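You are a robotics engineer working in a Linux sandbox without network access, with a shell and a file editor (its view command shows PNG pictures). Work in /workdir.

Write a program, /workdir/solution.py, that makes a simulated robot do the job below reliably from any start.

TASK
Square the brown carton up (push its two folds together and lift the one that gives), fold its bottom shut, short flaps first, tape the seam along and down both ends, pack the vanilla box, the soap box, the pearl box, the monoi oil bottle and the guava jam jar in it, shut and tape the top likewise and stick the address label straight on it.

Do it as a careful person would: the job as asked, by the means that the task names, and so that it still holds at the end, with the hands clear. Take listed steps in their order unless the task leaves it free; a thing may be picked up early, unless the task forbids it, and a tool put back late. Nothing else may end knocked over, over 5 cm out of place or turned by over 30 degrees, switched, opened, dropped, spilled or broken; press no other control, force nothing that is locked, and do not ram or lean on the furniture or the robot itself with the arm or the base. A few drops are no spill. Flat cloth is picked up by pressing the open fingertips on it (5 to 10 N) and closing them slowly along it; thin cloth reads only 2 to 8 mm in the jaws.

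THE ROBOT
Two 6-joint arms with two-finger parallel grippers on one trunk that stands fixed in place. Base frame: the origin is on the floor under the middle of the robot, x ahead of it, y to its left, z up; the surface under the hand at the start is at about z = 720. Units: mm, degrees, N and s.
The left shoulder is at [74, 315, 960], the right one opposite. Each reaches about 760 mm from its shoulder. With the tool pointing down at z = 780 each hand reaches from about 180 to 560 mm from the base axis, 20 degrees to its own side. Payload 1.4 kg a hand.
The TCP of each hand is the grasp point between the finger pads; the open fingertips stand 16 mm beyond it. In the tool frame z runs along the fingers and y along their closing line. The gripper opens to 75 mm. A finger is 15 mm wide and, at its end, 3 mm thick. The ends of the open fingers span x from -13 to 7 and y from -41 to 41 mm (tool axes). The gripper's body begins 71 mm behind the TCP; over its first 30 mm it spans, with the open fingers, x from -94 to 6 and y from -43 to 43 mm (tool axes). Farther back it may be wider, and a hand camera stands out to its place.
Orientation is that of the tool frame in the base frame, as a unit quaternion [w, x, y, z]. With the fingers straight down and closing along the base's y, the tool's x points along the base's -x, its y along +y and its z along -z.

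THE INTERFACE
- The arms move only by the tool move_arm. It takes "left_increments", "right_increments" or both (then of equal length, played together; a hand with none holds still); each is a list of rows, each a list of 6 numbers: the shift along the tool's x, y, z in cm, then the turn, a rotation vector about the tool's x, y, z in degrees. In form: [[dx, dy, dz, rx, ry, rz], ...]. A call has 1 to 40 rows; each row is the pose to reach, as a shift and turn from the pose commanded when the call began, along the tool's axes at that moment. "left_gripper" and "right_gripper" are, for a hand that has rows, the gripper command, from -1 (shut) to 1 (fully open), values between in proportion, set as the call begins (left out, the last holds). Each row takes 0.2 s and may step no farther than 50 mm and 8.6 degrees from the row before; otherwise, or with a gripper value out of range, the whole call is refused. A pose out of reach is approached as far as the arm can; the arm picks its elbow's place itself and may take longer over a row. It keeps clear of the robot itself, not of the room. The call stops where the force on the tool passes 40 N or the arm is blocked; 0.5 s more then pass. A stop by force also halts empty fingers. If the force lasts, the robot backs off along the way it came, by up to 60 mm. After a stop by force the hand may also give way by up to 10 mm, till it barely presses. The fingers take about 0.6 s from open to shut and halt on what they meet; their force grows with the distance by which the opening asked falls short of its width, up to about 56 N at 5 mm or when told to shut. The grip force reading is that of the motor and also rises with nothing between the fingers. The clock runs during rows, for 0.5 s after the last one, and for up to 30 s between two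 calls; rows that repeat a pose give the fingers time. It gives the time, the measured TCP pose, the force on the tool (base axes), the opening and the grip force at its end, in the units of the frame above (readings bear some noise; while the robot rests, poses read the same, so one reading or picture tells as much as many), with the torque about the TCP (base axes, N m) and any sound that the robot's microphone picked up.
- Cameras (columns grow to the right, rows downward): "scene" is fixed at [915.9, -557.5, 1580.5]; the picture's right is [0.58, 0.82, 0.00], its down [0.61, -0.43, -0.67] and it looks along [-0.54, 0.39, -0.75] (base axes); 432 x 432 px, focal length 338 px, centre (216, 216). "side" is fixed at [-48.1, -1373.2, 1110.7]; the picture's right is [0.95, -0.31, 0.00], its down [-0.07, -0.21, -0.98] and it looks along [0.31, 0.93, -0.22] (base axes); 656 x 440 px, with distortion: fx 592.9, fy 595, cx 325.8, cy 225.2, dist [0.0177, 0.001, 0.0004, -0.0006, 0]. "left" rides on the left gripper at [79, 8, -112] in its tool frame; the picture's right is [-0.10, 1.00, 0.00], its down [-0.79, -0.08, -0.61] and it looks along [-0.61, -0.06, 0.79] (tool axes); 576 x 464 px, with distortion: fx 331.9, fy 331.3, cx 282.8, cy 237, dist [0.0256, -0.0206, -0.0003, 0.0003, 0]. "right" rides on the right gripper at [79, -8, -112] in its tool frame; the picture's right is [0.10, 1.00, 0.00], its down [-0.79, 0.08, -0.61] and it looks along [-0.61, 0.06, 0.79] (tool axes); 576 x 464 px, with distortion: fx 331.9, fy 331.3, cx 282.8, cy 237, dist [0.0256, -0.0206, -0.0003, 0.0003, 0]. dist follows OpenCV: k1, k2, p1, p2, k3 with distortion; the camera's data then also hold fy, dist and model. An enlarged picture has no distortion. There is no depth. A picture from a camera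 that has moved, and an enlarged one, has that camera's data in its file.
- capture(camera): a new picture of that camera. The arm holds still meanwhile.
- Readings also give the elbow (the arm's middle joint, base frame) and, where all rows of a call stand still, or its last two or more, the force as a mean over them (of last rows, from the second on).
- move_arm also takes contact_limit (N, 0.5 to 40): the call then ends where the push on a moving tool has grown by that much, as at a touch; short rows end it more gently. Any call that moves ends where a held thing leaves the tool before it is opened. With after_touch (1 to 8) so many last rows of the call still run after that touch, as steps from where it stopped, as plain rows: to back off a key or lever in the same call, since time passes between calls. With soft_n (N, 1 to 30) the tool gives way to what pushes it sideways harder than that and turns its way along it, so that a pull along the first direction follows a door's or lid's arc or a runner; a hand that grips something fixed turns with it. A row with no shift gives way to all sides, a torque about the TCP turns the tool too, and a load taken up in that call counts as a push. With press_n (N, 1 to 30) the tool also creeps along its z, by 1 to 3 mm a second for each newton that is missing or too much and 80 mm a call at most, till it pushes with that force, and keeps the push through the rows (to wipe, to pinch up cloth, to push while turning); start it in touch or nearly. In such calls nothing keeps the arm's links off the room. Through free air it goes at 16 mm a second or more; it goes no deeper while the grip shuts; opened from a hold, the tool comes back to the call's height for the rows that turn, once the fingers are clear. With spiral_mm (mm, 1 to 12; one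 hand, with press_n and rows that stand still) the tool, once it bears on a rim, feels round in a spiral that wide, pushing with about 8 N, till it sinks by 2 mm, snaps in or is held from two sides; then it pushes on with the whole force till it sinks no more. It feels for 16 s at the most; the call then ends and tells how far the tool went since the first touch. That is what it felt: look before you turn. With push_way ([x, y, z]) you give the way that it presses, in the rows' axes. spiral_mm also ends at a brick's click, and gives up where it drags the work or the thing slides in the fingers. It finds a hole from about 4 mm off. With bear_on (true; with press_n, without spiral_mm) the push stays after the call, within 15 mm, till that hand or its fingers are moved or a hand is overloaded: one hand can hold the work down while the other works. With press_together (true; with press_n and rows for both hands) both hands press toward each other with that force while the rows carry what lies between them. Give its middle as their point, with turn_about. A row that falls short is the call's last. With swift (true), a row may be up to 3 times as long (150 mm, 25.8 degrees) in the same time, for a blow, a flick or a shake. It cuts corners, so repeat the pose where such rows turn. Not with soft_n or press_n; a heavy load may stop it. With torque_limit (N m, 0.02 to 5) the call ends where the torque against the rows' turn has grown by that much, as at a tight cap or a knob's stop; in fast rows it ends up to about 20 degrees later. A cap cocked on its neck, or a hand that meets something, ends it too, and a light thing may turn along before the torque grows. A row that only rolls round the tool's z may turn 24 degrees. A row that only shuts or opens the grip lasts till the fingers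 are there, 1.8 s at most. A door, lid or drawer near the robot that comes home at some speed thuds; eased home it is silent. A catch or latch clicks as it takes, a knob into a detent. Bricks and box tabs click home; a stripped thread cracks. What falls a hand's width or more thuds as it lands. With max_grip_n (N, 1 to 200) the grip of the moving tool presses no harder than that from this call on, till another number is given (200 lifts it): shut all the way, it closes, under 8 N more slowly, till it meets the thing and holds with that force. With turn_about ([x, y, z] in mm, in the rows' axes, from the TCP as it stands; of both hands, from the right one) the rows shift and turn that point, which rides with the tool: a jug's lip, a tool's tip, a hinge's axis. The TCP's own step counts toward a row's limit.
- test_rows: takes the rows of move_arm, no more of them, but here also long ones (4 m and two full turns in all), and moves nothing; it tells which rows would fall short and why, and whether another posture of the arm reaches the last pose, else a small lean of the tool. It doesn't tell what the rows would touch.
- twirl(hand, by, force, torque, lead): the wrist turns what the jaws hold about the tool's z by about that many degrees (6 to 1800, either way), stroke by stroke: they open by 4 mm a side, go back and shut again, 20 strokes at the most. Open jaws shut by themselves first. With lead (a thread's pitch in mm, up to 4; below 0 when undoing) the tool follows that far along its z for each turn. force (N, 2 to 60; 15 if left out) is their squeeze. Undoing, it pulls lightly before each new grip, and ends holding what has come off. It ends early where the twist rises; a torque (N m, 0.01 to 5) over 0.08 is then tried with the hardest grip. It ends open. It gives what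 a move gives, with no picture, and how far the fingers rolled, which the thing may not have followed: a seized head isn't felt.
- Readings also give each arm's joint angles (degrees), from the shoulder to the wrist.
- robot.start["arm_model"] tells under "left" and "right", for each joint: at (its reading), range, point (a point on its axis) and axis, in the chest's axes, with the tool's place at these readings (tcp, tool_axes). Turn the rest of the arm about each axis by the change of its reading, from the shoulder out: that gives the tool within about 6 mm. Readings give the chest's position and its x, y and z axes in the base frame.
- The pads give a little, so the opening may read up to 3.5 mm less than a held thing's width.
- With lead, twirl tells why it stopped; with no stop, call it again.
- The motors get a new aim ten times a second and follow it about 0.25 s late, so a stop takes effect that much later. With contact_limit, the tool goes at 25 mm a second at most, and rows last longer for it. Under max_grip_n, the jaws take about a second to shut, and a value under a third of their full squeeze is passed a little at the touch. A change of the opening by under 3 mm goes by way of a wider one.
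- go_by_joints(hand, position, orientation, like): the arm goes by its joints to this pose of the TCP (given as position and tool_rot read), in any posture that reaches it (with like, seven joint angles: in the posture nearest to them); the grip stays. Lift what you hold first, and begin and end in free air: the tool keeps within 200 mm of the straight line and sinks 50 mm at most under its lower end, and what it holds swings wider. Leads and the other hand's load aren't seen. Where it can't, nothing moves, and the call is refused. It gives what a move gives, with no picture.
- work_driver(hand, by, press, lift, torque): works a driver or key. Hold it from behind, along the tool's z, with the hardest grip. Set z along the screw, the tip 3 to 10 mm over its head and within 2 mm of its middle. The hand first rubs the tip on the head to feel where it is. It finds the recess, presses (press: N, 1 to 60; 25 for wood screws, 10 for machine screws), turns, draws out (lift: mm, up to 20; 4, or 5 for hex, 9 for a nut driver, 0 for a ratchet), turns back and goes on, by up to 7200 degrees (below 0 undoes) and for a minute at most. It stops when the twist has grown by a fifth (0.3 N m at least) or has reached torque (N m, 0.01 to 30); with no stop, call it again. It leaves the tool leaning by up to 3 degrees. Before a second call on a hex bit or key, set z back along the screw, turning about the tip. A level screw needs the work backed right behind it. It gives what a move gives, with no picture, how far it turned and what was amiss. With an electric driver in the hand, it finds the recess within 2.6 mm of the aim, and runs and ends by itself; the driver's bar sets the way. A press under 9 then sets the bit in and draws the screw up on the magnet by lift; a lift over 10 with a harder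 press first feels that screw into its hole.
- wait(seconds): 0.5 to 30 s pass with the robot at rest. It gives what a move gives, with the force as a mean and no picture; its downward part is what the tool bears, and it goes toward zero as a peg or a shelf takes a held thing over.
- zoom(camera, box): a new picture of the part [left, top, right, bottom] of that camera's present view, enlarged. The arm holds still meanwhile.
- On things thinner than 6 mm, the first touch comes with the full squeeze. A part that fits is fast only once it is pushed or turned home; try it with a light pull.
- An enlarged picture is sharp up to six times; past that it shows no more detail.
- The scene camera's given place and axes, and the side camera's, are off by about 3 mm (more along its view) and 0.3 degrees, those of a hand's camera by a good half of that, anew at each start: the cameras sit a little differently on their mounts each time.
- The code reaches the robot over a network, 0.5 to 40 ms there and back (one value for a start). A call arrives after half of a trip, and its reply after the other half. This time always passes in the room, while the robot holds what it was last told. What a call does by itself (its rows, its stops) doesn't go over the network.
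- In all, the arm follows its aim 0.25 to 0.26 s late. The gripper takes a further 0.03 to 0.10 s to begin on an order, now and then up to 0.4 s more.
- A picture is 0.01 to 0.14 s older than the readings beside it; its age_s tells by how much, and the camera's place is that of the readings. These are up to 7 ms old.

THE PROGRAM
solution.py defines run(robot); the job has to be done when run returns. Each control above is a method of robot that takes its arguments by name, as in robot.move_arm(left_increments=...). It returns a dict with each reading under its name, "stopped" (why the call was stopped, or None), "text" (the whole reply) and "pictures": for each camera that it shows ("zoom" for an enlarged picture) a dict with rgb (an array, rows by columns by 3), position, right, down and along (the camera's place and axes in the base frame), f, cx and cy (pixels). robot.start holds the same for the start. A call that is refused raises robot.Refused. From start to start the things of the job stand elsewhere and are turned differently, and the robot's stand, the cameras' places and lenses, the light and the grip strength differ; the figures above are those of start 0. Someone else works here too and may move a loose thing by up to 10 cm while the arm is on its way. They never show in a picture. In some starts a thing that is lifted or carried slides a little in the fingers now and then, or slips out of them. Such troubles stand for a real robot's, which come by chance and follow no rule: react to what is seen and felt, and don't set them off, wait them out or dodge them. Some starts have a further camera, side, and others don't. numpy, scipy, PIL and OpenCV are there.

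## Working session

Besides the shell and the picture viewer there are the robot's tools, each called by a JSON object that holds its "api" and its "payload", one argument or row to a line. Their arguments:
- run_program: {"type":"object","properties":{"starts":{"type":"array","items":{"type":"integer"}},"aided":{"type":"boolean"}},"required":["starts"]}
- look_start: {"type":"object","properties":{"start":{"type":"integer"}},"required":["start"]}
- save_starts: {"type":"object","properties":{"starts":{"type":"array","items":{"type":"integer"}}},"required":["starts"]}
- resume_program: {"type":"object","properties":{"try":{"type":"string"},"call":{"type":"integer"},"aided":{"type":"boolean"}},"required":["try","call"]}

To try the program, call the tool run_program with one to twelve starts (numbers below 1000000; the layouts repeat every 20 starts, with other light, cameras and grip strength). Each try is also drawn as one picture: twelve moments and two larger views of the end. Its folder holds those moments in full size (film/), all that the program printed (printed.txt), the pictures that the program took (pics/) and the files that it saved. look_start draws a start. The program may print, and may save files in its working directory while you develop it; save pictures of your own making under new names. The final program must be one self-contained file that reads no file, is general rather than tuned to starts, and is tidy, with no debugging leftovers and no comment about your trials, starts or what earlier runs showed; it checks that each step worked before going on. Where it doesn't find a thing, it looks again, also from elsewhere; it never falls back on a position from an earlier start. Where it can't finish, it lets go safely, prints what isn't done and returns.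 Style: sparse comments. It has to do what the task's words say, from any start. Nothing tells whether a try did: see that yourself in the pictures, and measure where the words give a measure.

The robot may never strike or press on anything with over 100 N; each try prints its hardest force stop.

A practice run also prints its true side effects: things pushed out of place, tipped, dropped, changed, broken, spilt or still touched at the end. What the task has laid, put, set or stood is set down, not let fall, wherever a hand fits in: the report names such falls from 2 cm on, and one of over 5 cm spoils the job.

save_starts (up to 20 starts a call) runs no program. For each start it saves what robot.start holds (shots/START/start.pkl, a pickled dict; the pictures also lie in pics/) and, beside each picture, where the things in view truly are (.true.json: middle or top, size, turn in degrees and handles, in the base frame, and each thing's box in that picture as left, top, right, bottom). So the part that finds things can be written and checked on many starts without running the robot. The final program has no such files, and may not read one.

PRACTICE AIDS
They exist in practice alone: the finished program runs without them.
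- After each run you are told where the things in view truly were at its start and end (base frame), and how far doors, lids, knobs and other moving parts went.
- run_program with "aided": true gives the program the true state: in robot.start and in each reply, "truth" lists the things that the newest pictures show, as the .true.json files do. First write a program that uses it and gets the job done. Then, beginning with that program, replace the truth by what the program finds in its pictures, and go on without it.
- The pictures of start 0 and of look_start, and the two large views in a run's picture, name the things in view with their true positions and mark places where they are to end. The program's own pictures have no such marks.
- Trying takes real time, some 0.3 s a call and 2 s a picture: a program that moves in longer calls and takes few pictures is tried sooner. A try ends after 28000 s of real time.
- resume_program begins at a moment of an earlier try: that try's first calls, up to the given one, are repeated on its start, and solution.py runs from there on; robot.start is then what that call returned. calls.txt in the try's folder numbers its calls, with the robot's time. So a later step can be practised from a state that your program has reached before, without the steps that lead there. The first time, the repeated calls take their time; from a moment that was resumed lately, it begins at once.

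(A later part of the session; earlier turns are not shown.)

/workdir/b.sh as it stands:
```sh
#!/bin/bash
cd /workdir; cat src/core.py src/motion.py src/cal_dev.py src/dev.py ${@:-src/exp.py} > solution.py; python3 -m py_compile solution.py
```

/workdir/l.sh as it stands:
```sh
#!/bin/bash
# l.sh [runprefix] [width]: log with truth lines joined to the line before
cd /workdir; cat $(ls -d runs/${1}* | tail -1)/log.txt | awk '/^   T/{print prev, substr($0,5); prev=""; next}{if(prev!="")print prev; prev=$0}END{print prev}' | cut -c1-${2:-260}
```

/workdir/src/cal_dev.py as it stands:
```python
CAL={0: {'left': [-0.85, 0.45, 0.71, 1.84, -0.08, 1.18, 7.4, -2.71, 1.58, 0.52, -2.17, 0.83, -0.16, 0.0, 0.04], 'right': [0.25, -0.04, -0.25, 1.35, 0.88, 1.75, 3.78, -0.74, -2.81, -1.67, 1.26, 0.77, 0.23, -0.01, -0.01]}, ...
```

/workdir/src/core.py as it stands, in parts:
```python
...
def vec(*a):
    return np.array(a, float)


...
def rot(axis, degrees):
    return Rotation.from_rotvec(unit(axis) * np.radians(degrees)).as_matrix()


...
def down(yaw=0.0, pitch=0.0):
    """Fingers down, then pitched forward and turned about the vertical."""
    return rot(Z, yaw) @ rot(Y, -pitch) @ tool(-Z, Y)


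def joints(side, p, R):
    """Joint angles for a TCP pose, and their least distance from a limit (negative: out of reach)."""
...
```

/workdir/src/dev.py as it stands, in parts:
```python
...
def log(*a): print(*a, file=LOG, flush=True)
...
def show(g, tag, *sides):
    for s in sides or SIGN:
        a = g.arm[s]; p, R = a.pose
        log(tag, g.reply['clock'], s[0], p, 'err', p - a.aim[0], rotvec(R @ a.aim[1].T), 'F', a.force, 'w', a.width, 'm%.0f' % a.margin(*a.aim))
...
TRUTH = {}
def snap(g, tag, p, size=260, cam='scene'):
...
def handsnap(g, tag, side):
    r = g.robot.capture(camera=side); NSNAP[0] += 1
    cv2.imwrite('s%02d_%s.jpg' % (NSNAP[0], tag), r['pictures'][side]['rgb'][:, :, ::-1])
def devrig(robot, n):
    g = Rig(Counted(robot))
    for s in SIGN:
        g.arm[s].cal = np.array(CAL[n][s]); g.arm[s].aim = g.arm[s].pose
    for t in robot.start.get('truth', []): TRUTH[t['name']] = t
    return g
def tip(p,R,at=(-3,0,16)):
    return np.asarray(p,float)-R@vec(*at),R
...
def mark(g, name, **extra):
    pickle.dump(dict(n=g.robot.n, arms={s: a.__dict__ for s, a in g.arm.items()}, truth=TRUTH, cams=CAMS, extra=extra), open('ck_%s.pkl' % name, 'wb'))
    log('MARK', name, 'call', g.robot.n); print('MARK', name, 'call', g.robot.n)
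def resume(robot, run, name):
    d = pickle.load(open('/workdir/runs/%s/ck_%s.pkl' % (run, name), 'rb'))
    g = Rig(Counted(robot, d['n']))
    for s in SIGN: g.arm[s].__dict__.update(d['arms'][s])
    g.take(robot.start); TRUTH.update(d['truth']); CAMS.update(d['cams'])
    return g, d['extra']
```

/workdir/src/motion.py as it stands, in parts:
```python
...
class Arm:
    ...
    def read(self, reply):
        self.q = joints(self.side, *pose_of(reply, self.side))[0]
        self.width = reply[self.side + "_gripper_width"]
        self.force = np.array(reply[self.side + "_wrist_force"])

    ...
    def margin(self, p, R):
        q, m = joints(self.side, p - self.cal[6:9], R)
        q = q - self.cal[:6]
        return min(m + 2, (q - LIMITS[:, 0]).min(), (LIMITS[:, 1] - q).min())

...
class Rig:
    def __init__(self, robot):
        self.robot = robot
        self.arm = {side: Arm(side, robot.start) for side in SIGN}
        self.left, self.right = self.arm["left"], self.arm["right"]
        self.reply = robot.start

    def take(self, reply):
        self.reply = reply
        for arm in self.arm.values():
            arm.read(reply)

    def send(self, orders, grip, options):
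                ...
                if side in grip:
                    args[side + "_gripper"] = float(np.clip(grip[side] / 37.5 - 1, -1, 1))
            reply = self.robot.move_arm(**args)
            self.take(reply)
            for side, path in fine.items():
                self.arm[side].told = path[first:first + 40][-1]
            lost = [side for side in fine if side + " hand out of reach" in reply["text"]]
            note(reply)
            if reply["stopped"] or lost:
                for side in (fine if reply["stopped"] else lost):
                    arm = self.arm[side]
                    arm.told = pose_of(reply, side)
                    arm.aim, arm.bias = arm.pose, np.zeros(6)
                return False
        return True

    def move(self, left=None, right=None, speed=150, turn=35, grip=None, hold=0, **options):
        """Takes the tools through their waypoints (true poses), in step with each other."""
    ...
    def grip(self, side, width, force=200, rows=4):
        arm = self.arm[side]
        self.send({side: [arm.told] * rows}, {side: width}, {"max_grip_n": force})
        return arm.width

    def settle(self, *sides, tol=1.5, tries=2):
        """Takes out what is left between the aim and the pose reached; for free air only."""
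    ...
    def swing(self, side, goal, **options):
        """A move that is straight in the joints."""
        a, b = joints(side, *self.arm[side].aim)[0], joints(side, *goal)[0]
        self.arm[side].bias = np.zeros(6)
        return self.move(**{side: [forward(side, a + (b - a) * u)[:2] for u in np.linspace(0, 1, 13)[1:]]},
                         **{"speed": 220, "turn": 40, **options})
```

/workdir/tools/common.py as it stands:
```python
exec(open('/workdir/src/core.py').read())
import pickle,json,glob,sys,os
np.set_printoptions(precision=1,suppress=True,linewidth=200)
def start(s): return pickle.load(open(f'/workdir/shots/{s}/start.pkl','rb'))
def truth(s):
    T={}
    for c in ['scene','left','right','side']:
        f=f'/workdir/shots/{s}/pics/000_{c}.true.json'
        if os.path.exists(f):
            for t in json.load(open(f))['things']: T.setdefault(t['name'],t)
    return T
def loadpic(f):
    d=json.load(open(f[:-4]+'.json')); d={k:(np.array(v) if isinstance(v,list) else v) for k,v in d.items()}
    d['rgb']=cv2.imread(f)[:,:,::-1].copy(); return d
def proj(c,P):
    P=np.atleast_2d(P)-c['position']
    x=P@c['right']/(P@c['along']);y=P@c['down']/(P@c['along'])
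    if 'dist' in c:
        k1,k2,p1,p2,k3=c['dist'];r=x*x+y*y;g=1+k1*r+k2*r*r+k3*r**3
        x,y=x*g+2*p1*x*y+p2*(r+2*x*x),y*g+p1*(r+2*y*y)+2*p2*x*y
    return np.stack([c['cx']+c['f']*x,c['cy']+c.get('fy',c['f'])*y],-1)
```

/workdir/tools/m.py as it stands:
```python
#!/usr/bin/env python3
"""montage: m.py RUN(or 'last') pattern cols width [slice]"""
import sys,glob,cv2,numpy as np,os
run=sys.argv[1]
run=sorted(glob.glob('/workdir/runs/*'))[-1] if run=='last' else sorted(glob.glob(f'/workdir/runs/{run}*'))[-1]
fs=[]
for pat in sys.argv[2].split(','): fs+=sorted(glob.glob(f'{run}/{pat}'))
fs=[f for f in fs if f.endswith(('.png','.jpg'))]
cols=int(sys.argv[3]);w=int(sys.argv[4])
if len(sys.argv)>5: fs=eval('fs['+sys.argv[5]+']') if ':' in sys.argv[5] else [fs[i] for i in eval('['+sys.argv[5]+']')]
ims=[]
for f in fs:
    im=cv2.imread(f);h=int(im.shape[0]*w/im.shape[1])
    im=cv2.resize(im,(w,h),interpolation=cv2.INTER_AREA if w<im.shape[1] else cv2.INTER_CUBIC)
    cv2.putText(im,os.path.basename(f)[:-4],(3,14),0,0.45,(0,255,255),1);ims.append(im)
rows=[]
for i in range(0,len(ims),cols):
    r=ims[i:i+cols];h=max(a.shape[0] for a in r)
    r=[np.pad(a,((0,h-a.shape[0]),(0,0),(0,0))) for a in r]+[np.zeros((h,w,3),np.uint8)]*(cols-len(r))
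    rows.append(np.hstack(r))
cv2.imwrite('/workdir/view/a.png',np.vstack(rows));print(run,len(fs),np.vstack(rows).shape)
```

```bash
cd /workdir; cat > src/exp.py <<'E'
def run(robot):
    g=devrig(robot,0)
    snap(g,'gun',vec(470,-385,749),120)
    snap(g,'gun',vec(520,-390,749),70,'side')
    snap(g,'poster',vec(680,20,880),230,'side')
    def look(p,R,box=None):
        g.swing('right',(p,R))
        handsnap(g,'h','right')
    look(vec(470,-380,900),down(10,-25))
    look(vec(440,-330,830),rot(X,-40)@down(0,0))
    look(vec(480,-450,830),rot(X,40)@down(20,0))
    look(vec(400,-60,880),down(20,35))
E
./b.sh
```

```text
(no output)
```

{"api": "run_program", "payload": {
  "starts": [0]
}}

```text
start 0: the program ran to its end; ended at 12 s after 11 calls; force stops 0; side effects: none; picture: runs/017_start0/film.png
truly, at the start (base frame, mm): brown carton middle [405.0, 35.0, 722.0], turned -90.0 degrees; vanilla box middle [488.0, -574.0, 733.0], turned 179.0 degrees; brown carton inside top [355.0, 35.0, 808.0], turned -90.0 degrees; soap box middle [349.0, 301.0, 734.0], turned -39.0 degrees; pearl box middle [313.0, 402.0, 737.0], turned 36.0 degrees; monoi oil bottle middle [242.0, 315.0, 759.0], turned 64.0 degrees; guava jam jar middle [444.0, 419.0, 753.0], turned -56.0 degrees; address label middle [565.0, 295.0, 795.0], turned -90.0 degrees; brown carton back bottom flap middle [306.0, -135.0, 732.0], turned to 0.0 degrees (shut 90.0, open 0.0); brown carton front bottom flap middle [306.0, 35.0, 722.0], turned to 0.0 degrees (shut 90.0, open 0.0); brown carton right bottom flap middle [310.0, -170.0, 725.0], turned to -0.0 degrees (shut 90.0, open 0.0); brown carton left bottom flap middle [310.0, 70.0, 729.0], turned to 0.0 degrees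 (shut 90.0, open 0.0); brown carton back wall middle [405.0, -135.0, 732.0], turned to 178.0 degrees (shut 90.0, open 0.0); brown carton right wall middle [405.0, -170.0, 725.0], turned to 2.0 degrees (shut 90.0, open 0.0); brown carton left wall middle [405.0, 70.0, 729.0], turned to 2.0 degrees (shut 90.0, open 0.0); brown carton back top flap middle [504.0, -135.0, 732.0], turned to 0.0 degrees (shut 90.0, open 0.0)
truly, at the end (base frame, mm): brown carton middle [405.0, 35.0, 722.0], turned -90.0 degrees; vanilla box middle [488.0, -574.0, 733.0], turned 179.0 degrees; brown carton inside top [355.0, 35.0, 808.0], turned -90.0 degrees; soap box middle [349.0, 301.0, 734.0], turned -39.0 degrees; pearl box middle [313.0, 402.0, 737.0], turned 36.0 degrees; monoi oil bottle middle [242.0, 315.0, 759.0], turned 64.0 degrees; guava jam jar middle [444.0, 419.0, 753.0], turned -56.0 degrees; address label middle [565.0, 295.0, 795.0], turned -90.0 degrees; brown carton back wall middle [405.0, -135.0, 732.0], turned to 178.0 degrees (shut 90.0, open 0.0); brown carton back bottom flap middle [306.0, -135.0, 732.0], turned to 0.0 degrees (shut 90.0, open 0.0); brown carton right wall middle [405.0, -170.0, 725.0], turned to 2.0 degrees (shut 90.0, open 0.0); brown carton left wall middle [405.0, 70.0, 729.0], turned to 2.0 degrees (shut 90.0, open 0.0); brown carton back top flap middle [504.0, -135.0, 732.0], turned to 0.0 degrees (shut 90.0, open 0.0); brown carton front bottom flap middle [306.0, 35.0, 722.0], turned to 0.0 degrees (shut 90.0, open 0.0); brown carton right bottom flap middle [310.0, -170.0, 725.0], turned to -0.0 degrees (shut 90.0, open 0.0); brown carton front top flap middle [504.0, 35.0, 722.0], turned to 0.0 degrees (shut 90.0, open 0.0)
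truly, parts that move: brown carton back bottom flap turns from 90 (shut) to 0 (open) degrees: 0 at the start, 0 to 0 on the way, 0 at the end; brown carton front bottom flap turns from 90 (shut) to 0 (open) degrees: 0 at the start, 0 to 0 on the way, 0 at the end; brown carton right bottom flap turns from 90 (shut) to 0 (open) degrees: -0 at the start, -0 to -0 on the way, -0 at the end; brown carton left bottom flap turns from 90 (shut) to 0 (open) degrees: 0 at the start, 0 to 0 on the way, 0 at the end; brown carton back wall turns from 90 (shut) to 0 (open) degrees: 178 at the start, 178 to 178 on the way, 178 at the end; brown carton right wall turns from 90 (shut) to 0 (open) degrees: 2 at the start, 2 to 2 on the way, 2 at the end; brown carton left wall turns from 90 (shut) to 0 (open) degrees: 2 at the start, 2 to 2 on the way, 2 at the end; brown carton back top flap turns from 90 (shut) to 0 (open) degrees: 0 at the start, 0 to 0 on the way, 0 at the end
```

```bash
cd /workdir; ./l.sh; tools/m.py last 's*.jpg' 3 600
```

```text
/workdir/runs/017_start0 7 (1566, 1800, 3)
```

View /workdir/view/a.png

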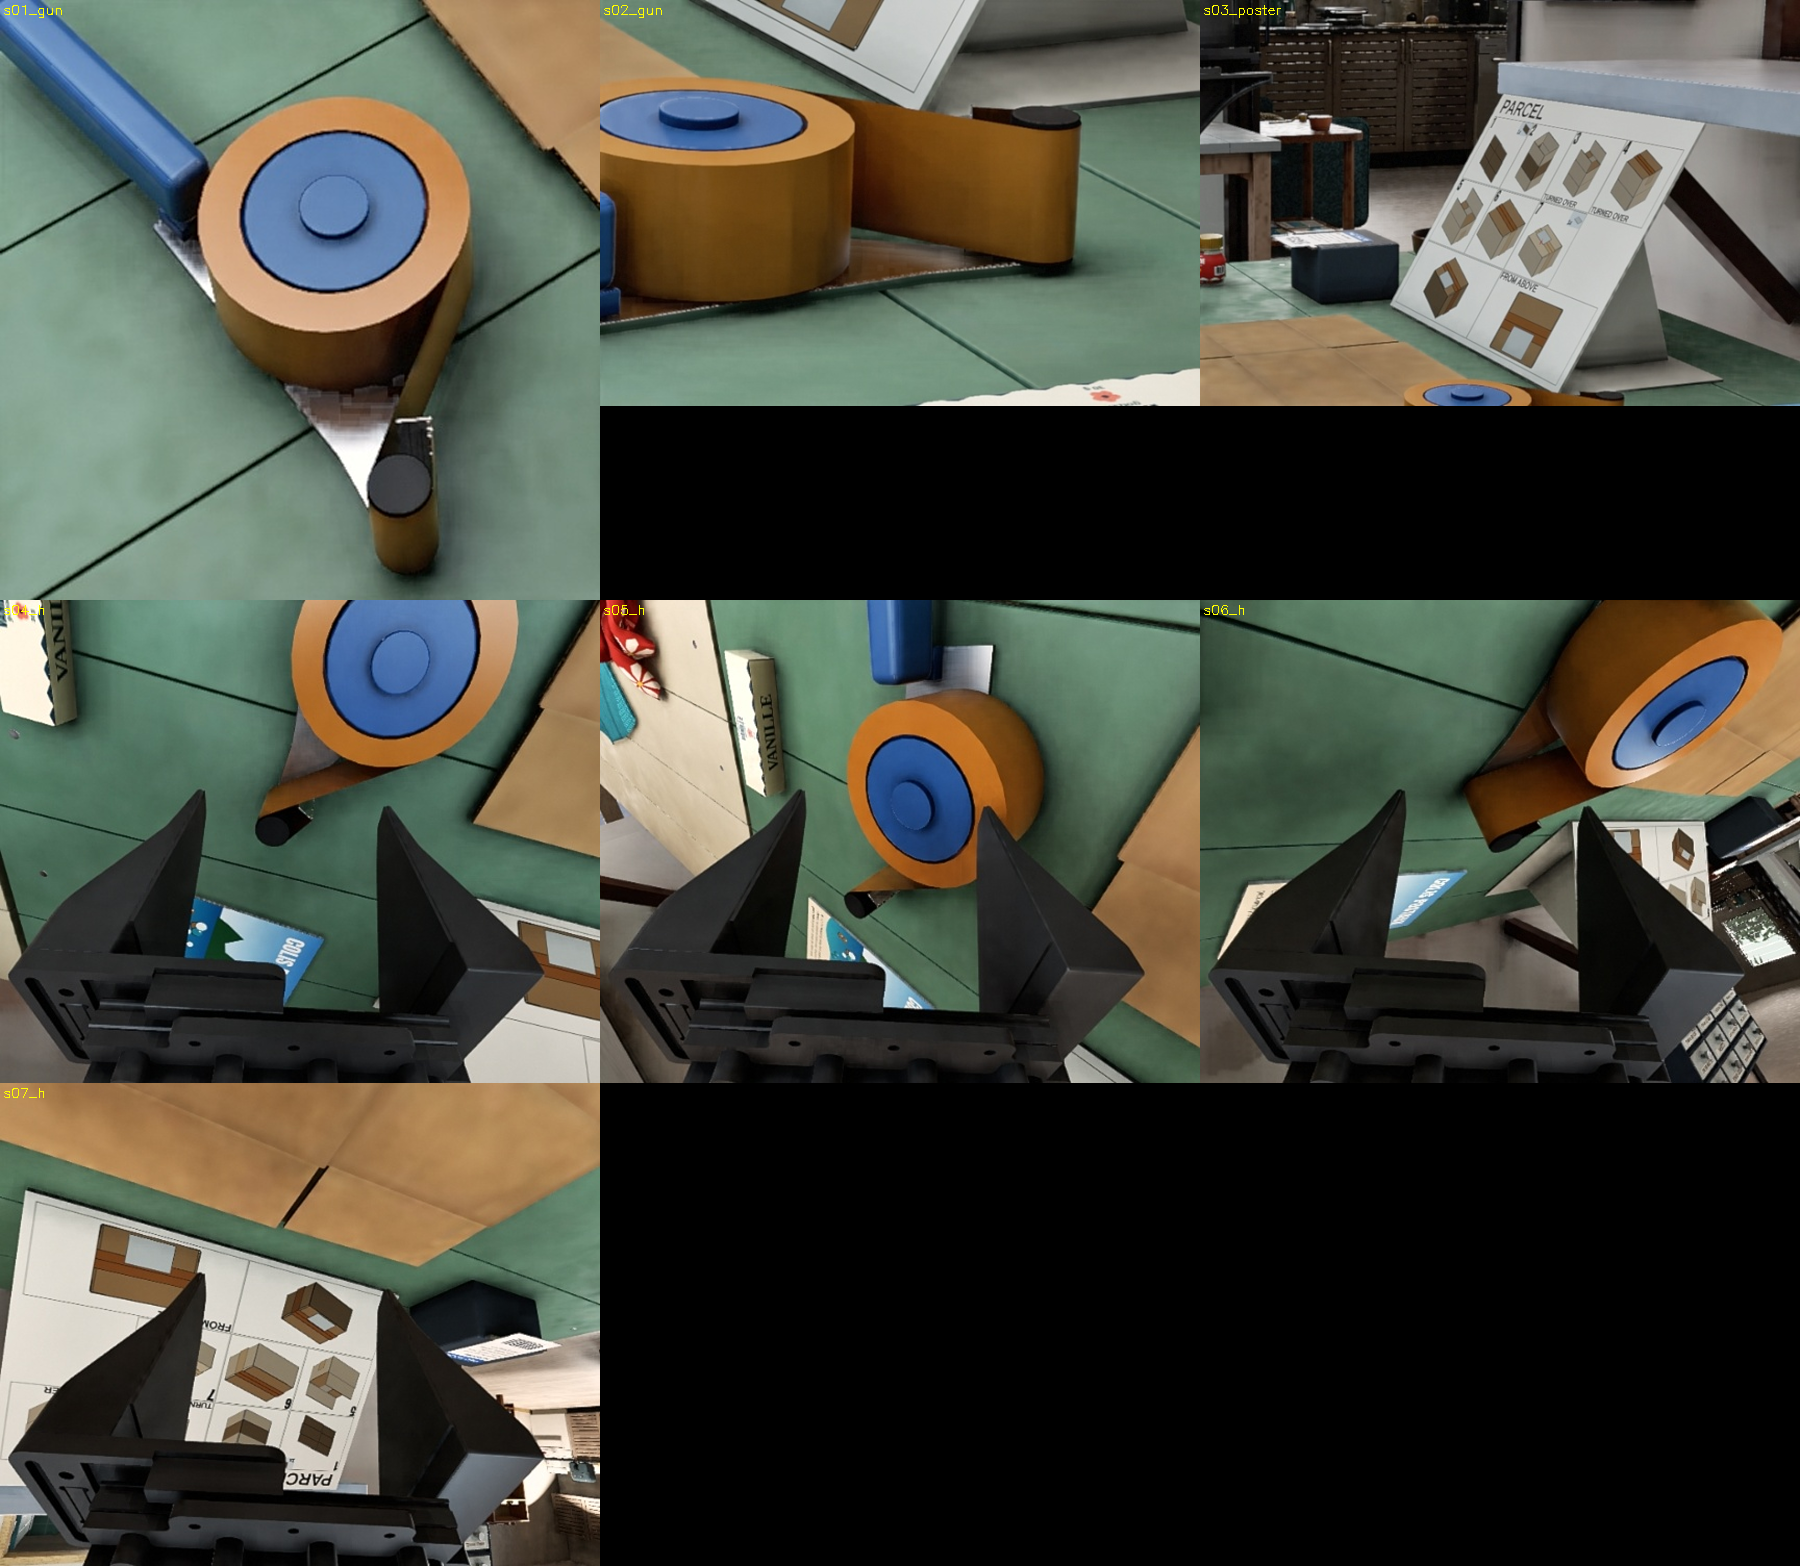

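```bash
cd /workdir; python3 - <<'E'
exec(open('tools/common.py').read())
T=truth(0)
for k in ['blue tape gun','brown carton','address label','brown carton left wall','guava jam jar']: print(T[k])
E
python3 - <<'E'
s=open('/workdir/src/motion.py').read()
s=s.replace("""            if reply["stopped"] or lost:
""","""            if reply["stopped"] or lost:
                self.why = reply["stopped"] or "out of reach"
""")
s=s.replace("""        self.reply = robot.start

""","""        self.reply = robot.start
        self.why = None

""")
open('/workdir/src/motion.py','w').write(s)
E
cat > src/gun.py <<'E'
ROLLER=vec(141.5,-50.5,0);GRASP=vec(-48,-17,-5);BETA=50
def gunR(travel,psi):
    t=rot(Z,travel)@X;a=np.radians(psi)
    gx=-Z*np.cos(a)-t*np.sin(a);gy=-t*np.cos(a)+Z*np.sin(a)
    return np.column_stack([gx,gy,np.cross(gx,gy)])
def gunpose(roller,Rg): return roller-Rg@(ROLLER-GRASP),Rg@down(0,BETA)
def ingun(p): return down(0,BETA).T@(p-GRASP)
def roller_of(a): p,R=a.pose; return p+R@ingun(ROLLER)
def gt(g,tag=''):
    a=g.right;p,R=a.pose
    t=[t for t in g.reply.get('truth',[]) if 'gun' in t['name']]
    log(tag,'t%.0f'%g.reply['clock'],'roller',roller_of(a),'e',roller_of(a)-a.aim[0]-a.aim[1]@ingun(ROLLER),'F',a.force,'m%.0f'%a.margin(*a.aim),'gun-mine',[vec(*x['centre'])-p-R@ingun(vec(0,0,0)) for x in t])
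def takegun(g):
    t=TRUTH['blue tape gun'];Rg=rot(Z,t['yaw']);c=vec(*t['centre'])
    p,R=c+Rg@GRASP,Rg@down(0,BETA)
    g.swing('right',(p+vec(0,0,110),R),grip={'right':50})
    g.move(right=(p+vec(0,0,35),R));g.settle('right')
    g.move(right=(p,R),speed=60);g.settle('right');gt(g,'at')
    log('grip',g.grip('right',0));gt(g,'held')
    return p,R
E
cat > src/exp.py <<'E'
def run(robot):
    g=devrig(robot,0)
    p,R=takegun(g)
    snap(g,'grasp',p,200,'side')
    g.move(right=(p+vec(0,0,120),R),speed=60);gt(g,'up')
    g.take(robot.wait(seconds=1));show(g,'up','right');log(g.reply['right_moment'])
    snap(g,'up',p+vec(0,0,100),220,'side')
    g.right.load=(vec(0,0,4),ingun(vec(20,0,0)))
    g.move(right=(p+vec(0,0,150),R),speed=60);gt(g,'up')
    g.move(left=tip(vec(405,60,770),rot(X,-25)@down(0,0)),grip={'left':60})
    g.move(left=tip(vec(405,60,745),rot(X,-0)@down(0,0)))
    g.left.push=(vec(0,0,-12),vec(-3,0,16))
    g.move(left=tip(vec(405,60,731),down(0,0)),speed=40)
    g.swing('right',gunpose(vec(480,-160,830),gunR(180,15)));gt(g,'over')
    g.move(right=gunpose(vec(480,-160,770),gunR(180,15)));g.settle('right');gt(g,'over')
    snap(g,'over',vec(450,-160,850),200,'side')
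    mark(g,'over')
E
./b.sh src/gun.py src/exp.py
```

```text
Traceback (most recent call last):
  File "<stdin>", line 3, in <module>
KeyError: 'blue tape gun'
```

{"api": "run_program", "payload": {
  "starts": [0],
  "aided": true
}}

```text
start 0: the program crashed; ended at 0 s after 0 calls; force stops 0; side effects: none; picture: runs/018_start0/film.png
truly, at the start (base frame, mm): brown carton middle [405.0, 35.0, 722.0], turned -90.0 degrees; vanilla box middle [488.0, -574.0, 733.0], turned 179.0 degrees; brown carton inside top [355.0, 35.0, 808.0], turned -90.0 degrees; soap box middle [349.0, 301.0, 734.0], turned -39.0 degrees; pearl box middle [313.0, 402.0, 737.0], turned 36.0 degrees; monoi oil bottle middle [242.0, 315.0, 759.0], turned 64.0 degrees; guava jam jar middle [444.0, 419.0, 753.0], turned -56.0 degrees; address label middle [565.0, 295.0, 795.0], turned -90.0 degrees; brown carton back bottom flap middle [306.0, -135.0, 732.0], turned to 0.0 degrees (shut 90.0, open 0.0); brown carton front bottom flap middle [306.0, 35.0, 722.0], turned to 0.0 degrees (shut 90.0, open 0.0); brown carton right bottom flap middle [310.0, -170.0, 725.0], turned to -0.0 degrees (shut 90.0, open 0.0); brown carton left bottom flap middle [310.0, 70.0, 729.0], turned to 0.0 degrees (shut 90.0, open 0.0); brown carton back wall middle [405.0, -135.0, 732.0], turned to 178.0 degrees (shut 90.0, open 0.0); brown carton right wall middle [405.0, -170.0, 725.0], turned to 2.0 degrees (shut 90.0, open 0.0); brown carton left wall middle [405.0, 70.0, 729.0], turned to 2.0 degrees (shut 90.0, open 0.0); brown carton back top flap middle [504.0, -135.0, 732.0], turned to 0.0 degrees (shut 90.0, open 0.0)
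truly, at the end (base frame, mm): brown carton middle [405.0, 35.0, 722.0], turned -90.0 degrees; vanilla box middle [488.0, -574.0, 733.0], turned 179.0 degrees; brown carton inside top [355.0, 35.0, 808.0], turned -90.0 degrees; soap box middle [349.0, 301.0, 734.0], turned -39.0 degrees; pearl box middle [313.0, 402.0, 737.0], turned 36.0 degrees; monoi oil bottle middle [242.0, 315.0, 759.0], turned 64.0 degrees; guava jam jar middle [444.0, 419.0, 753.0], turned -56.0 degrees; address label middle [565.0, 295.0, 795.0], turned -90.0 degrees; brown carton back bottom flap middle [306.0, -135.0, 732.0], turned to 0.0 degrees (shut 90.0, open 0.0); brown carton front bottom flap middle [306.0, 35.0, 722.0], turned to 0.0 degrees (shut 90.0, open 0.0); brown carton right bottom flap middle [310.0, -170.0, 725.0], turned to -0.0 degrees (shut 90.0, open 0.0); brown carton left bottom flap middle [310.0, 70.0, 729.0], turned to 0.0 degrees (shut 90.0, open 0.0); brown carton back wall middle [405.0, -135.0, 732.0], turned to 178.0 degrees (shut 90.0, open 0.0); brown carton right wall middle [405.0, -170.0, 725.0], turned to 2.0 degrees (shut 90.0, open 0.0); brown carton left wall middle [405.0, 70.0, 729.0], turned to 2.0 degrees (shut 90.0, open 0.0); brown carton back top flap middle [504.0, -135.0, 732.0], turned to 0.0 degrees (shut 90.0, open 0.0)
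truly, parts that move: brown carton back bottom flap turns from 90 (shut) to 0 (open) degrees: 0 at the start, 0 to 0 on the way, 0 at the end; brown carton front bottom flap turns from 90 (shut) to 0 (open) degrees: 0 at the start, 0 to 0 on the way, 0 at the end; brown carton right bottom flap turns from 90 (shut) to 0 (open) degrees: -0 at the start, -0 to -0 on the way, -0 at the end; brown carton left bottom flap turns from 90 (shut) to 0 (open) degrees: 0 at the start, 0 to 0 on the way, 0 at the end; brown carton back wall turns from 90 (shut) to 0 (open) degrees: 178 at the start, 178 to 178 on the way, 178 at the end; brown carton right wall turns from 90 (shut) to 0 (open) degrees: 2 at the start, 2 to 2 on the way, 2 at the end; brown carton left wall turns from 90 (shut) to 0 (open) degrees: 2 at the start, 2 to 2 on the way, 2 at the end; brown carton back top flap turns from 90 (shut) to 0 (open) degrees: 0 at the start, 0 to 0 on the way, 0 at the end
Traceback (most recent call last):
  File "solution.py", line 357, in run
    p,R=takegun(g)
        ~~~~~~~^^^
  File "solution.py", line 348, in takegun
    t=TRUTH['blue tape gun'];Rg=rot(Z,t['yaw']);c=vec(*t['centre'])
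      ~~~~~^^^^^^^^^^^^^^^^^
KeyError: 'blue tape gun'
```

```bash
cd /workdir; ./l.sh | grep -v truth; tools/m.py last 's*.jpg' 3 600
```

```text
Traceback (most recent call last):
  File "/workdir/tools/m.py", line 21, in <module>
    cv2.imwrite('/workdir/view/a.png',np.vstack(rows));print(run,len(fs),np.vstack(rows).shape)
                                      ~~~~~~~~~^^^^^^
ValueError: need at least one array to concatenate
```

View /workdir/view/a.png

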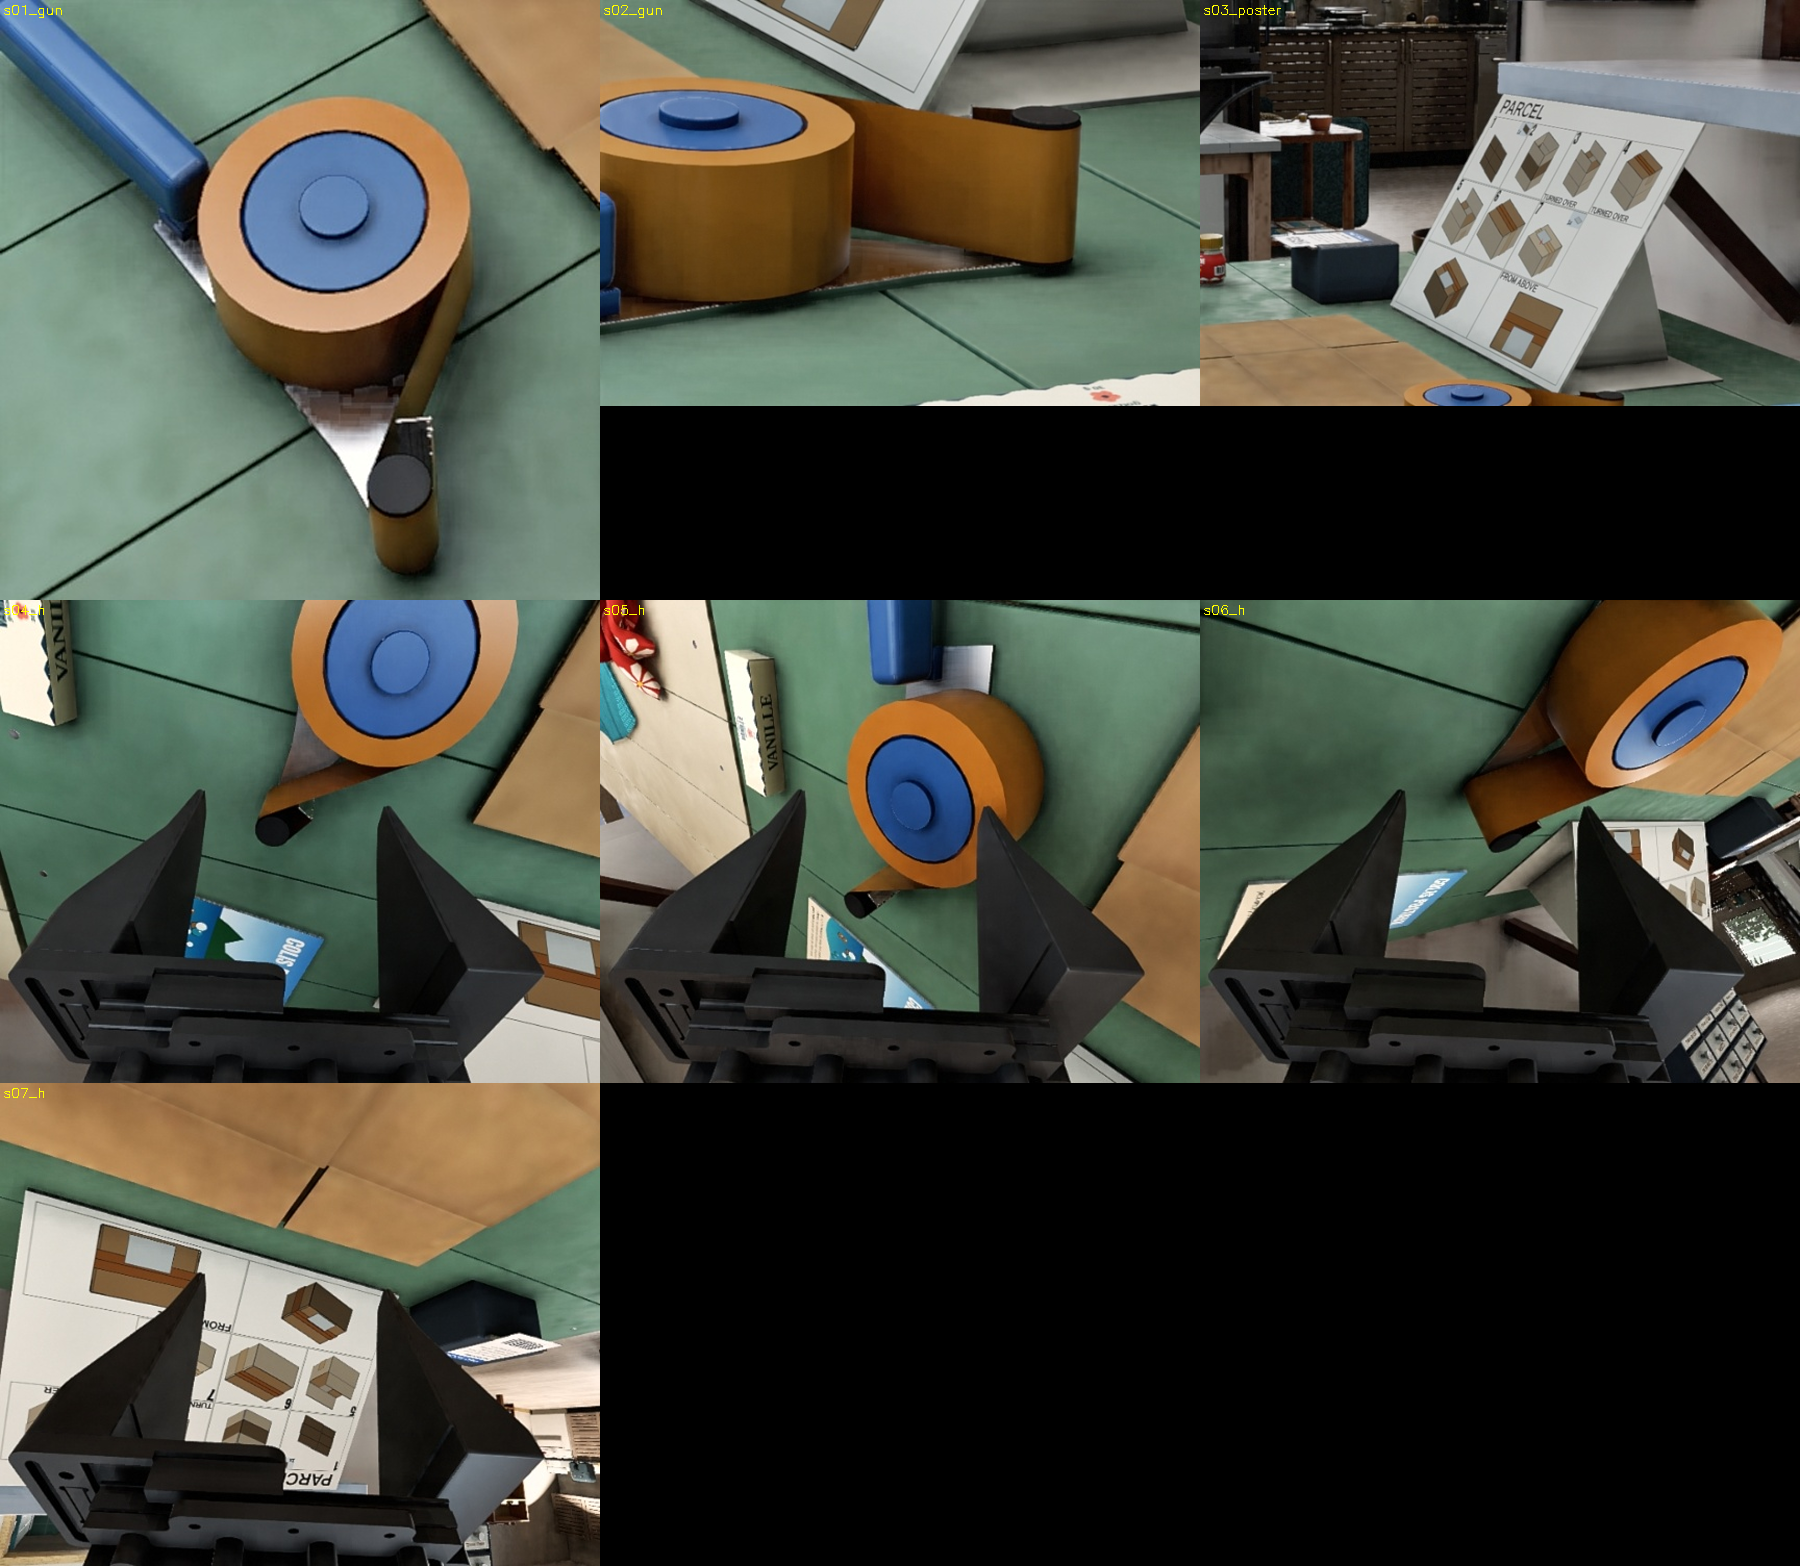

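```bash
cd /workdir; sed -i 's|^ims=\[\]|ims=[]\nif not fs: cv2.imwrite("/workdir/view/a.png",np.zeros((8,8,3),np.uint8));sys.exit("no pictures")|' tools/m.py
python3 - <<'E'
s=open('/workdir/src/dev.py').read()
s=s.replace("    for t in robot.start.get('truth', []): TRUTH[t['name']] = t\n    return g","    for t in robot.start.get('truth', []): TRUTH[t['name']] = t\n    x,y,a={0:(424,-371,10),1:(374,-421,10),5:(435,-401,17)}[n];TRUTH['blue tape gun']=dict(centre=[x,y,749],yaw=a)\n    return g")
open('/workdir/src/dev.py','w').write(s)
exec(open('/workdir/tools/common.py').read())
T=truth(0)
for k in ['brown carton','address label','guava jam jar']: print(T[k])
exec(open('/workdir/src/gun.py').read())
for x,y,a in [(424,-371,10),(374,-421,10),(350,-300,5)]:
  for b in (30,40,50):
    Rg=rot(Z,a);print(x,y,b,*joints('right',vec(x,y,749)+Rg@GRASP,Rg@down(0,b)))
for r in (480,380): print(*joints('right',*gunpose(vec(r,-160,750),gunR(180,15))))
E
./b.sh src/gun.py src/exp.py
```

```text
{'name': 'brown carton', 'centre': [405.0, 35.0, 722.0], 'size': [240.0, 111.0, 4.0], 'yaw': -90.0, 'tilt': 0, 'foot_top_z': [720.0, 723.0]}
{'name': 'address label', 'centre': [565.0, 295.0, 795.0], 'size': [76.0, 114.0, 0.0], 'yaw': -90.0, 'tilt': 0, 'foot_top_z': [794.0, 796.0], 'box': [343, 185, 386, 214]}
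{'name': 'guava jam jar', 'centre': [444.0, 419.0, 753.0], 'size': [46.0, 46.0, 66.0], 'yaw': -56.0, 'tilt': 0, 'foot_top_z': [720.0, 786.0], 'box': [347, 164, 364, 185]}
424 -371 30 [-20.7  26.5 137.9 -10.9  75.2 -27.2] 37.07025626472358
424 -371 40 [-23.7  26.6 146.3 -27.8  69.1 -27.1] 28.715702003744155
424 -371 50 [-27.   30.8 153.1 -47.5  62.5 -25.9] 21.881894845880566
374 -421 30 [-34.3  23.9 142.1  -8.3  69.5 -40.2] 32.94742435143962
374 -421 40 [-38.8  24.4 148.8 -22.1  61.1 -41.2] 26.211633153745936
374 -421 50 [-43.5  28.3 154.2 -37.9  52.  -41. ] 20.80365456821167
350 -300 30 [ -7.2  15.  161.3 -25.7  83.9 -10.6] 13.69689290231625
350 -300 40 [ -9.1  19.6 170.1 -48.9  81.  -10.9] 4.860901890533796
350 -300 50 [-11.6  37.4 176.8 -83.   77.4 -10.8] -1.794807822866801
[  0.7  23.2 102.5  38.8  50.2  90.8] 27.160764712486312
[  0.9   2.9 128.   33.4  50.2  91.1] 26.859617836581307
```

```bash
cd /workdir; sed -i 's/BETA=50/BETA=40/' src/gun.py; ./b.sh src/gun.py src/exp.py
```

```text
(no output)
```

{"api": "run_program", "payload": {
  "starts": [0],
  "aided": true
}}

```text
start 0: the program ran to its end; ended at 27 s after 20 calls; force stops 0; side effects: gift carton left is still touched; gift gun is still touched; picture: runs/019_start0/film.png
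truly, at the start (base frame, mm): brown carton middle [405.0, 35.0, 722.0], turned -90.0 degrees; vanilla box middle [488.0, -574.0, 733.0], turned 179.0 degrees; brown carton inside top [355.0, 35.0, 808.0], turned -90.0 degrees; soap box middle [349.0, 301.0, 734.0], turned -39.0 degrees; pearl box middle [313.0, 402.0, 737.0], turned 36.0 degrees; monoi oil bottle middle [242.0, 315.0, 759.0], turned 64.0 degrees; guava jam jar middle [444.0, 419.0, 753.0], turned -56.0 degrees; address label middle [565.0, 295.0, 795.0], turned -90.0 degrees; brown carton back bottom flap middle [306.0, -135.0, 732.0], turned to 0.0 degrees (shut 90.0, open 0.0); brown carton front bottom flap middle [306.0, 35.0, 722.0], turned to 0.0 degrees (shut 90.0, open 0.0); brown carton right bottom flap middle [310.0, -170.0, 725.0], turned to -0.0 degrees (shut 90.0, open 0.0); brown carton left bottom flap middle [310.0, 70.0, 729.0], turned to 0.0 degrees (shut 90.0, open 0.0); brown carton back wall middle [405.0, -135.0, 732.0], turned to 178.0 degrees (shut 90.0, open 0.0); brown carton right wall middle [405.0, -170.0, 725.0], turned to 2.0 degrees (shut 90.0, open 0.0); brown carton left wall middle [405.0, 70.0, 729.0], turned to 2.0 degrees (shut 90.0, open 0.0); brown carton back top flap middle [504.0, -135.0, 732.0], turned to 0.0 degrees (shut 90.0, open 0.0)
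truly, at the end (base frame, mm): brown carton middle [405.0, 35.0, 722.0], turned -90.0 degrees; vanilla box middle [488.0, -574.0, 733.0], turned 179.0 degrees; brown carton inside top [355.0, 35.0, 808.0], turned -90.0 degrees; soap box middle [349.0, 301.0, 734.0], turned -39.0 degrees; pearl box middle [313.0, 402.0, 737.0], turned 36.0 degrees; monoi oil bottle middle [242.0, 315.0, 759.0], turned 64.0 degrees; guava jam jar middle [444.0, 419.0, 753.0], turned -56.0 degrees; address label middle [565.0, 295.0, 795.0], turned -90.0 degrees; brown carton left wall middle [405.0, 70.0, 729.0], turned to 2.0 degrees (shut 90.0, open 0.0); blue tape gun middle [494.0, -161.0, 915.0], turned -1.0 degrees; brown carton left bottom flap middle [310.0, 70.0, 729.0], turned to 0.0 degrees (shut 90.0, open 0.0); brown carton left top flap middle [500.0, 70.0, 729.0], turned to 0.0 degrees (shut 90.0, open 0.0); brown carton front bottom flap middle [306.0, 35.0, 722.0], turned to 0.0 degrees (shut 90.0, open 0.0); brown carton front top flap middle [504.0, 35.0, 722.0], turned to 0.0 degrees (shut 90.0, open 0.0); brown carton back wall middle [405.0, -135.0, 732.0], turned to 178.0 degrees (shut 90.0, open 0.0); brown carton back bottom flap middle [306.0, -135.0, 732.0], turned to 0.0 degrees (shut 90.0, open 0.0)
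truly, parts that move: brown carton back bottom flap turns from 90 (shut) to 0 (open) degrees: 0 at the start, 0 to 0 on the way, 0 at the end; brown carton front bottom flap turns from 90 (shut) to 0 (open) degrees: 0 at the start, 0 to 0 on the way, 0 at the end; brown carton right bottom flap turns from 90 (shut) to 0 (open) degrees: -0 at the start, -0 to -0 on the way, -0 at the end; brown carton left bottom flap turns from 90 (shut) to 0 (open) degrees: 0 at the start, 0 to 0 on the way, 0 at the end; brown carton back wall turns from 90 (shut) to 0 (open) degrees: 178 at the start, 178 to 178 on the way, 178 at the end; brown carton right wall turns from 90 (shut) to 0 (open) degrees: 2 at the start, 2 to 2 on the way, 2 at the end; brown carton left wall turns from 90 (shut) to 0 (open) degrees: 2 at the start, 2 to 2 on the way, 2 at the end; brown carton back top flap turns from 90 (shut) to 0 (open) degrees: 0 at the start, 0 to 0 on the way, 0 at the end
MARK over call 19
```

```bash
cd /workdir; ./l.sh | grep -v truth; tools/m.py last 's*.jpg' 3 550
```

```text
at t8 roller [ 568.2 -394.4  744.4] e [-3.9  1.8 -4.6] F [ 1.6  0.6 -2.5] m28 gun-mine [array([ 3.9, -1.9,  2.6])]
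grip 21.9
held t9 roller [ 568.  -395.4  744.1] e [-4.1  0.8 -4.9] F [ 0.2 -0.4  0.8] m28 gun-mine [array([4. , 3.8, 2.9])]
up t12 roller [ 549.1 -390.3  833.4] e [-23.    5.9 -35.6] F [ 0.1  0.8 -6.2] m36 gun-mine [array([4.1, 2.8, 2.2])]
up 13.6 r [ 357.3 -388.4  846.1] err [-22.4   7.7 -17.9] [ 1.7  5.3 -0.7] F [ 0.6  0.8 -5.3] w 21.7 m36
[-0.13, 0.22, 0.0]
up t15 roller [ 566.3 -396.3  890. ] e [-5.8 -0.1 -9. ] F [ 1.3  0.1 -5.6] m40 gun-mine [array([3.6, 2. , 1. ])]
over t25 roller [ 477.9 -160.2  829. ] e [-2.1 -0.2 -1. ] F [-2.4  0.4 -5.1] m32 gun-mine [array([ 1.4, -2.4, -4.8])]
over t27 roller [ 481.8 -159.8  769.2] e [ 1.8  0.2 -0.8] F [-3.7  2.1 -5.1] m32 gun-mine [array([ 0.9, -1.3, -5. ])]
MARK over call 19
/workdir/runs/019_start0 3 (372, 1650, 3)
```

View /workdir/view/a.png

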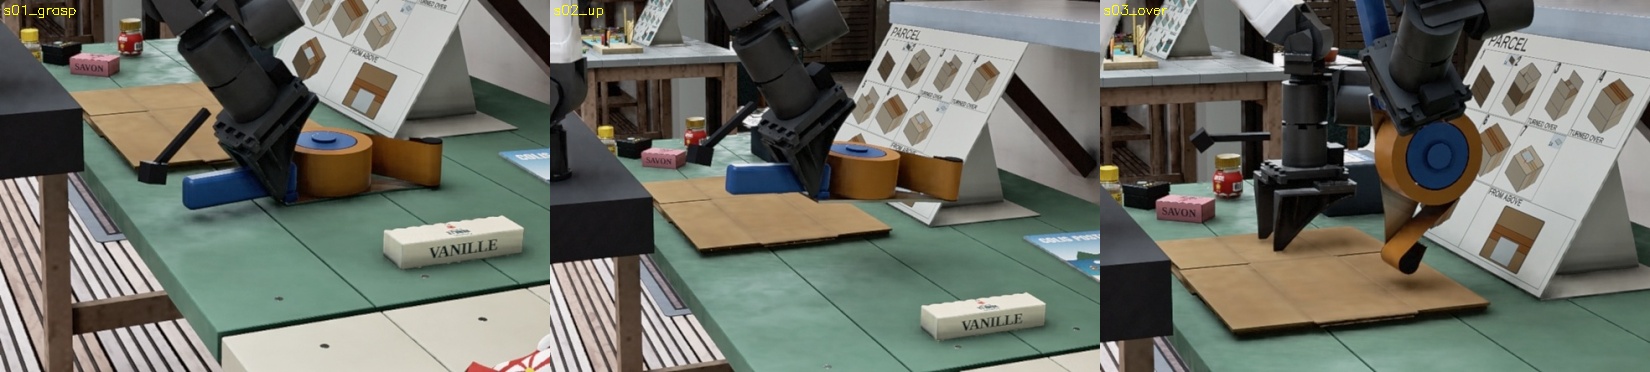

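```bash
cd /workdir; cat > src/exp.py <<'E'
def run(robot):
    g,_=resume(robot,'019_start0','over')
    g.right.load=(vec(0,0,5),ingun(vec(20,0,0)))
    def to(x,z,psi,F=(0,0,0),sp=40,pic=None):
        g.right.push=(vec(*F),ingun(ROLLER))
        g.move(right=gunpose(vec(x,-160,z),gunR(180,psi)),speed=sp,turn=20);gt(g,'%d,%d,%d'%(x,z,psi))
        if pic: snap(g,pic,roller_of(g.right)+vec(25,0,10),75,'side')
    to(480,750,15,(0,0,-5),pic='press')
    to(460,750,15,(0,0,-5))
    to(430,750,15,(0,0,-5))
    to(400,750,15,(0,0,-5),pic='pull')
    mark(g,'pull')
    to(380,775,15,pic='lift')
    to(350,780,15,pic='lift')
    to(350,760,-15,pic='lean')
    to(340,756,-30,pic='lean')
    to(335,760,-42,pic='lean')
    to(320,765,-55,pic='lean')
    to(310,830,-20,pic='off')
    snap(g,'end',vec(420,-160,733),120)
E
./b.sh src/gun.py src/exp.py
```

```text
(no output)
```

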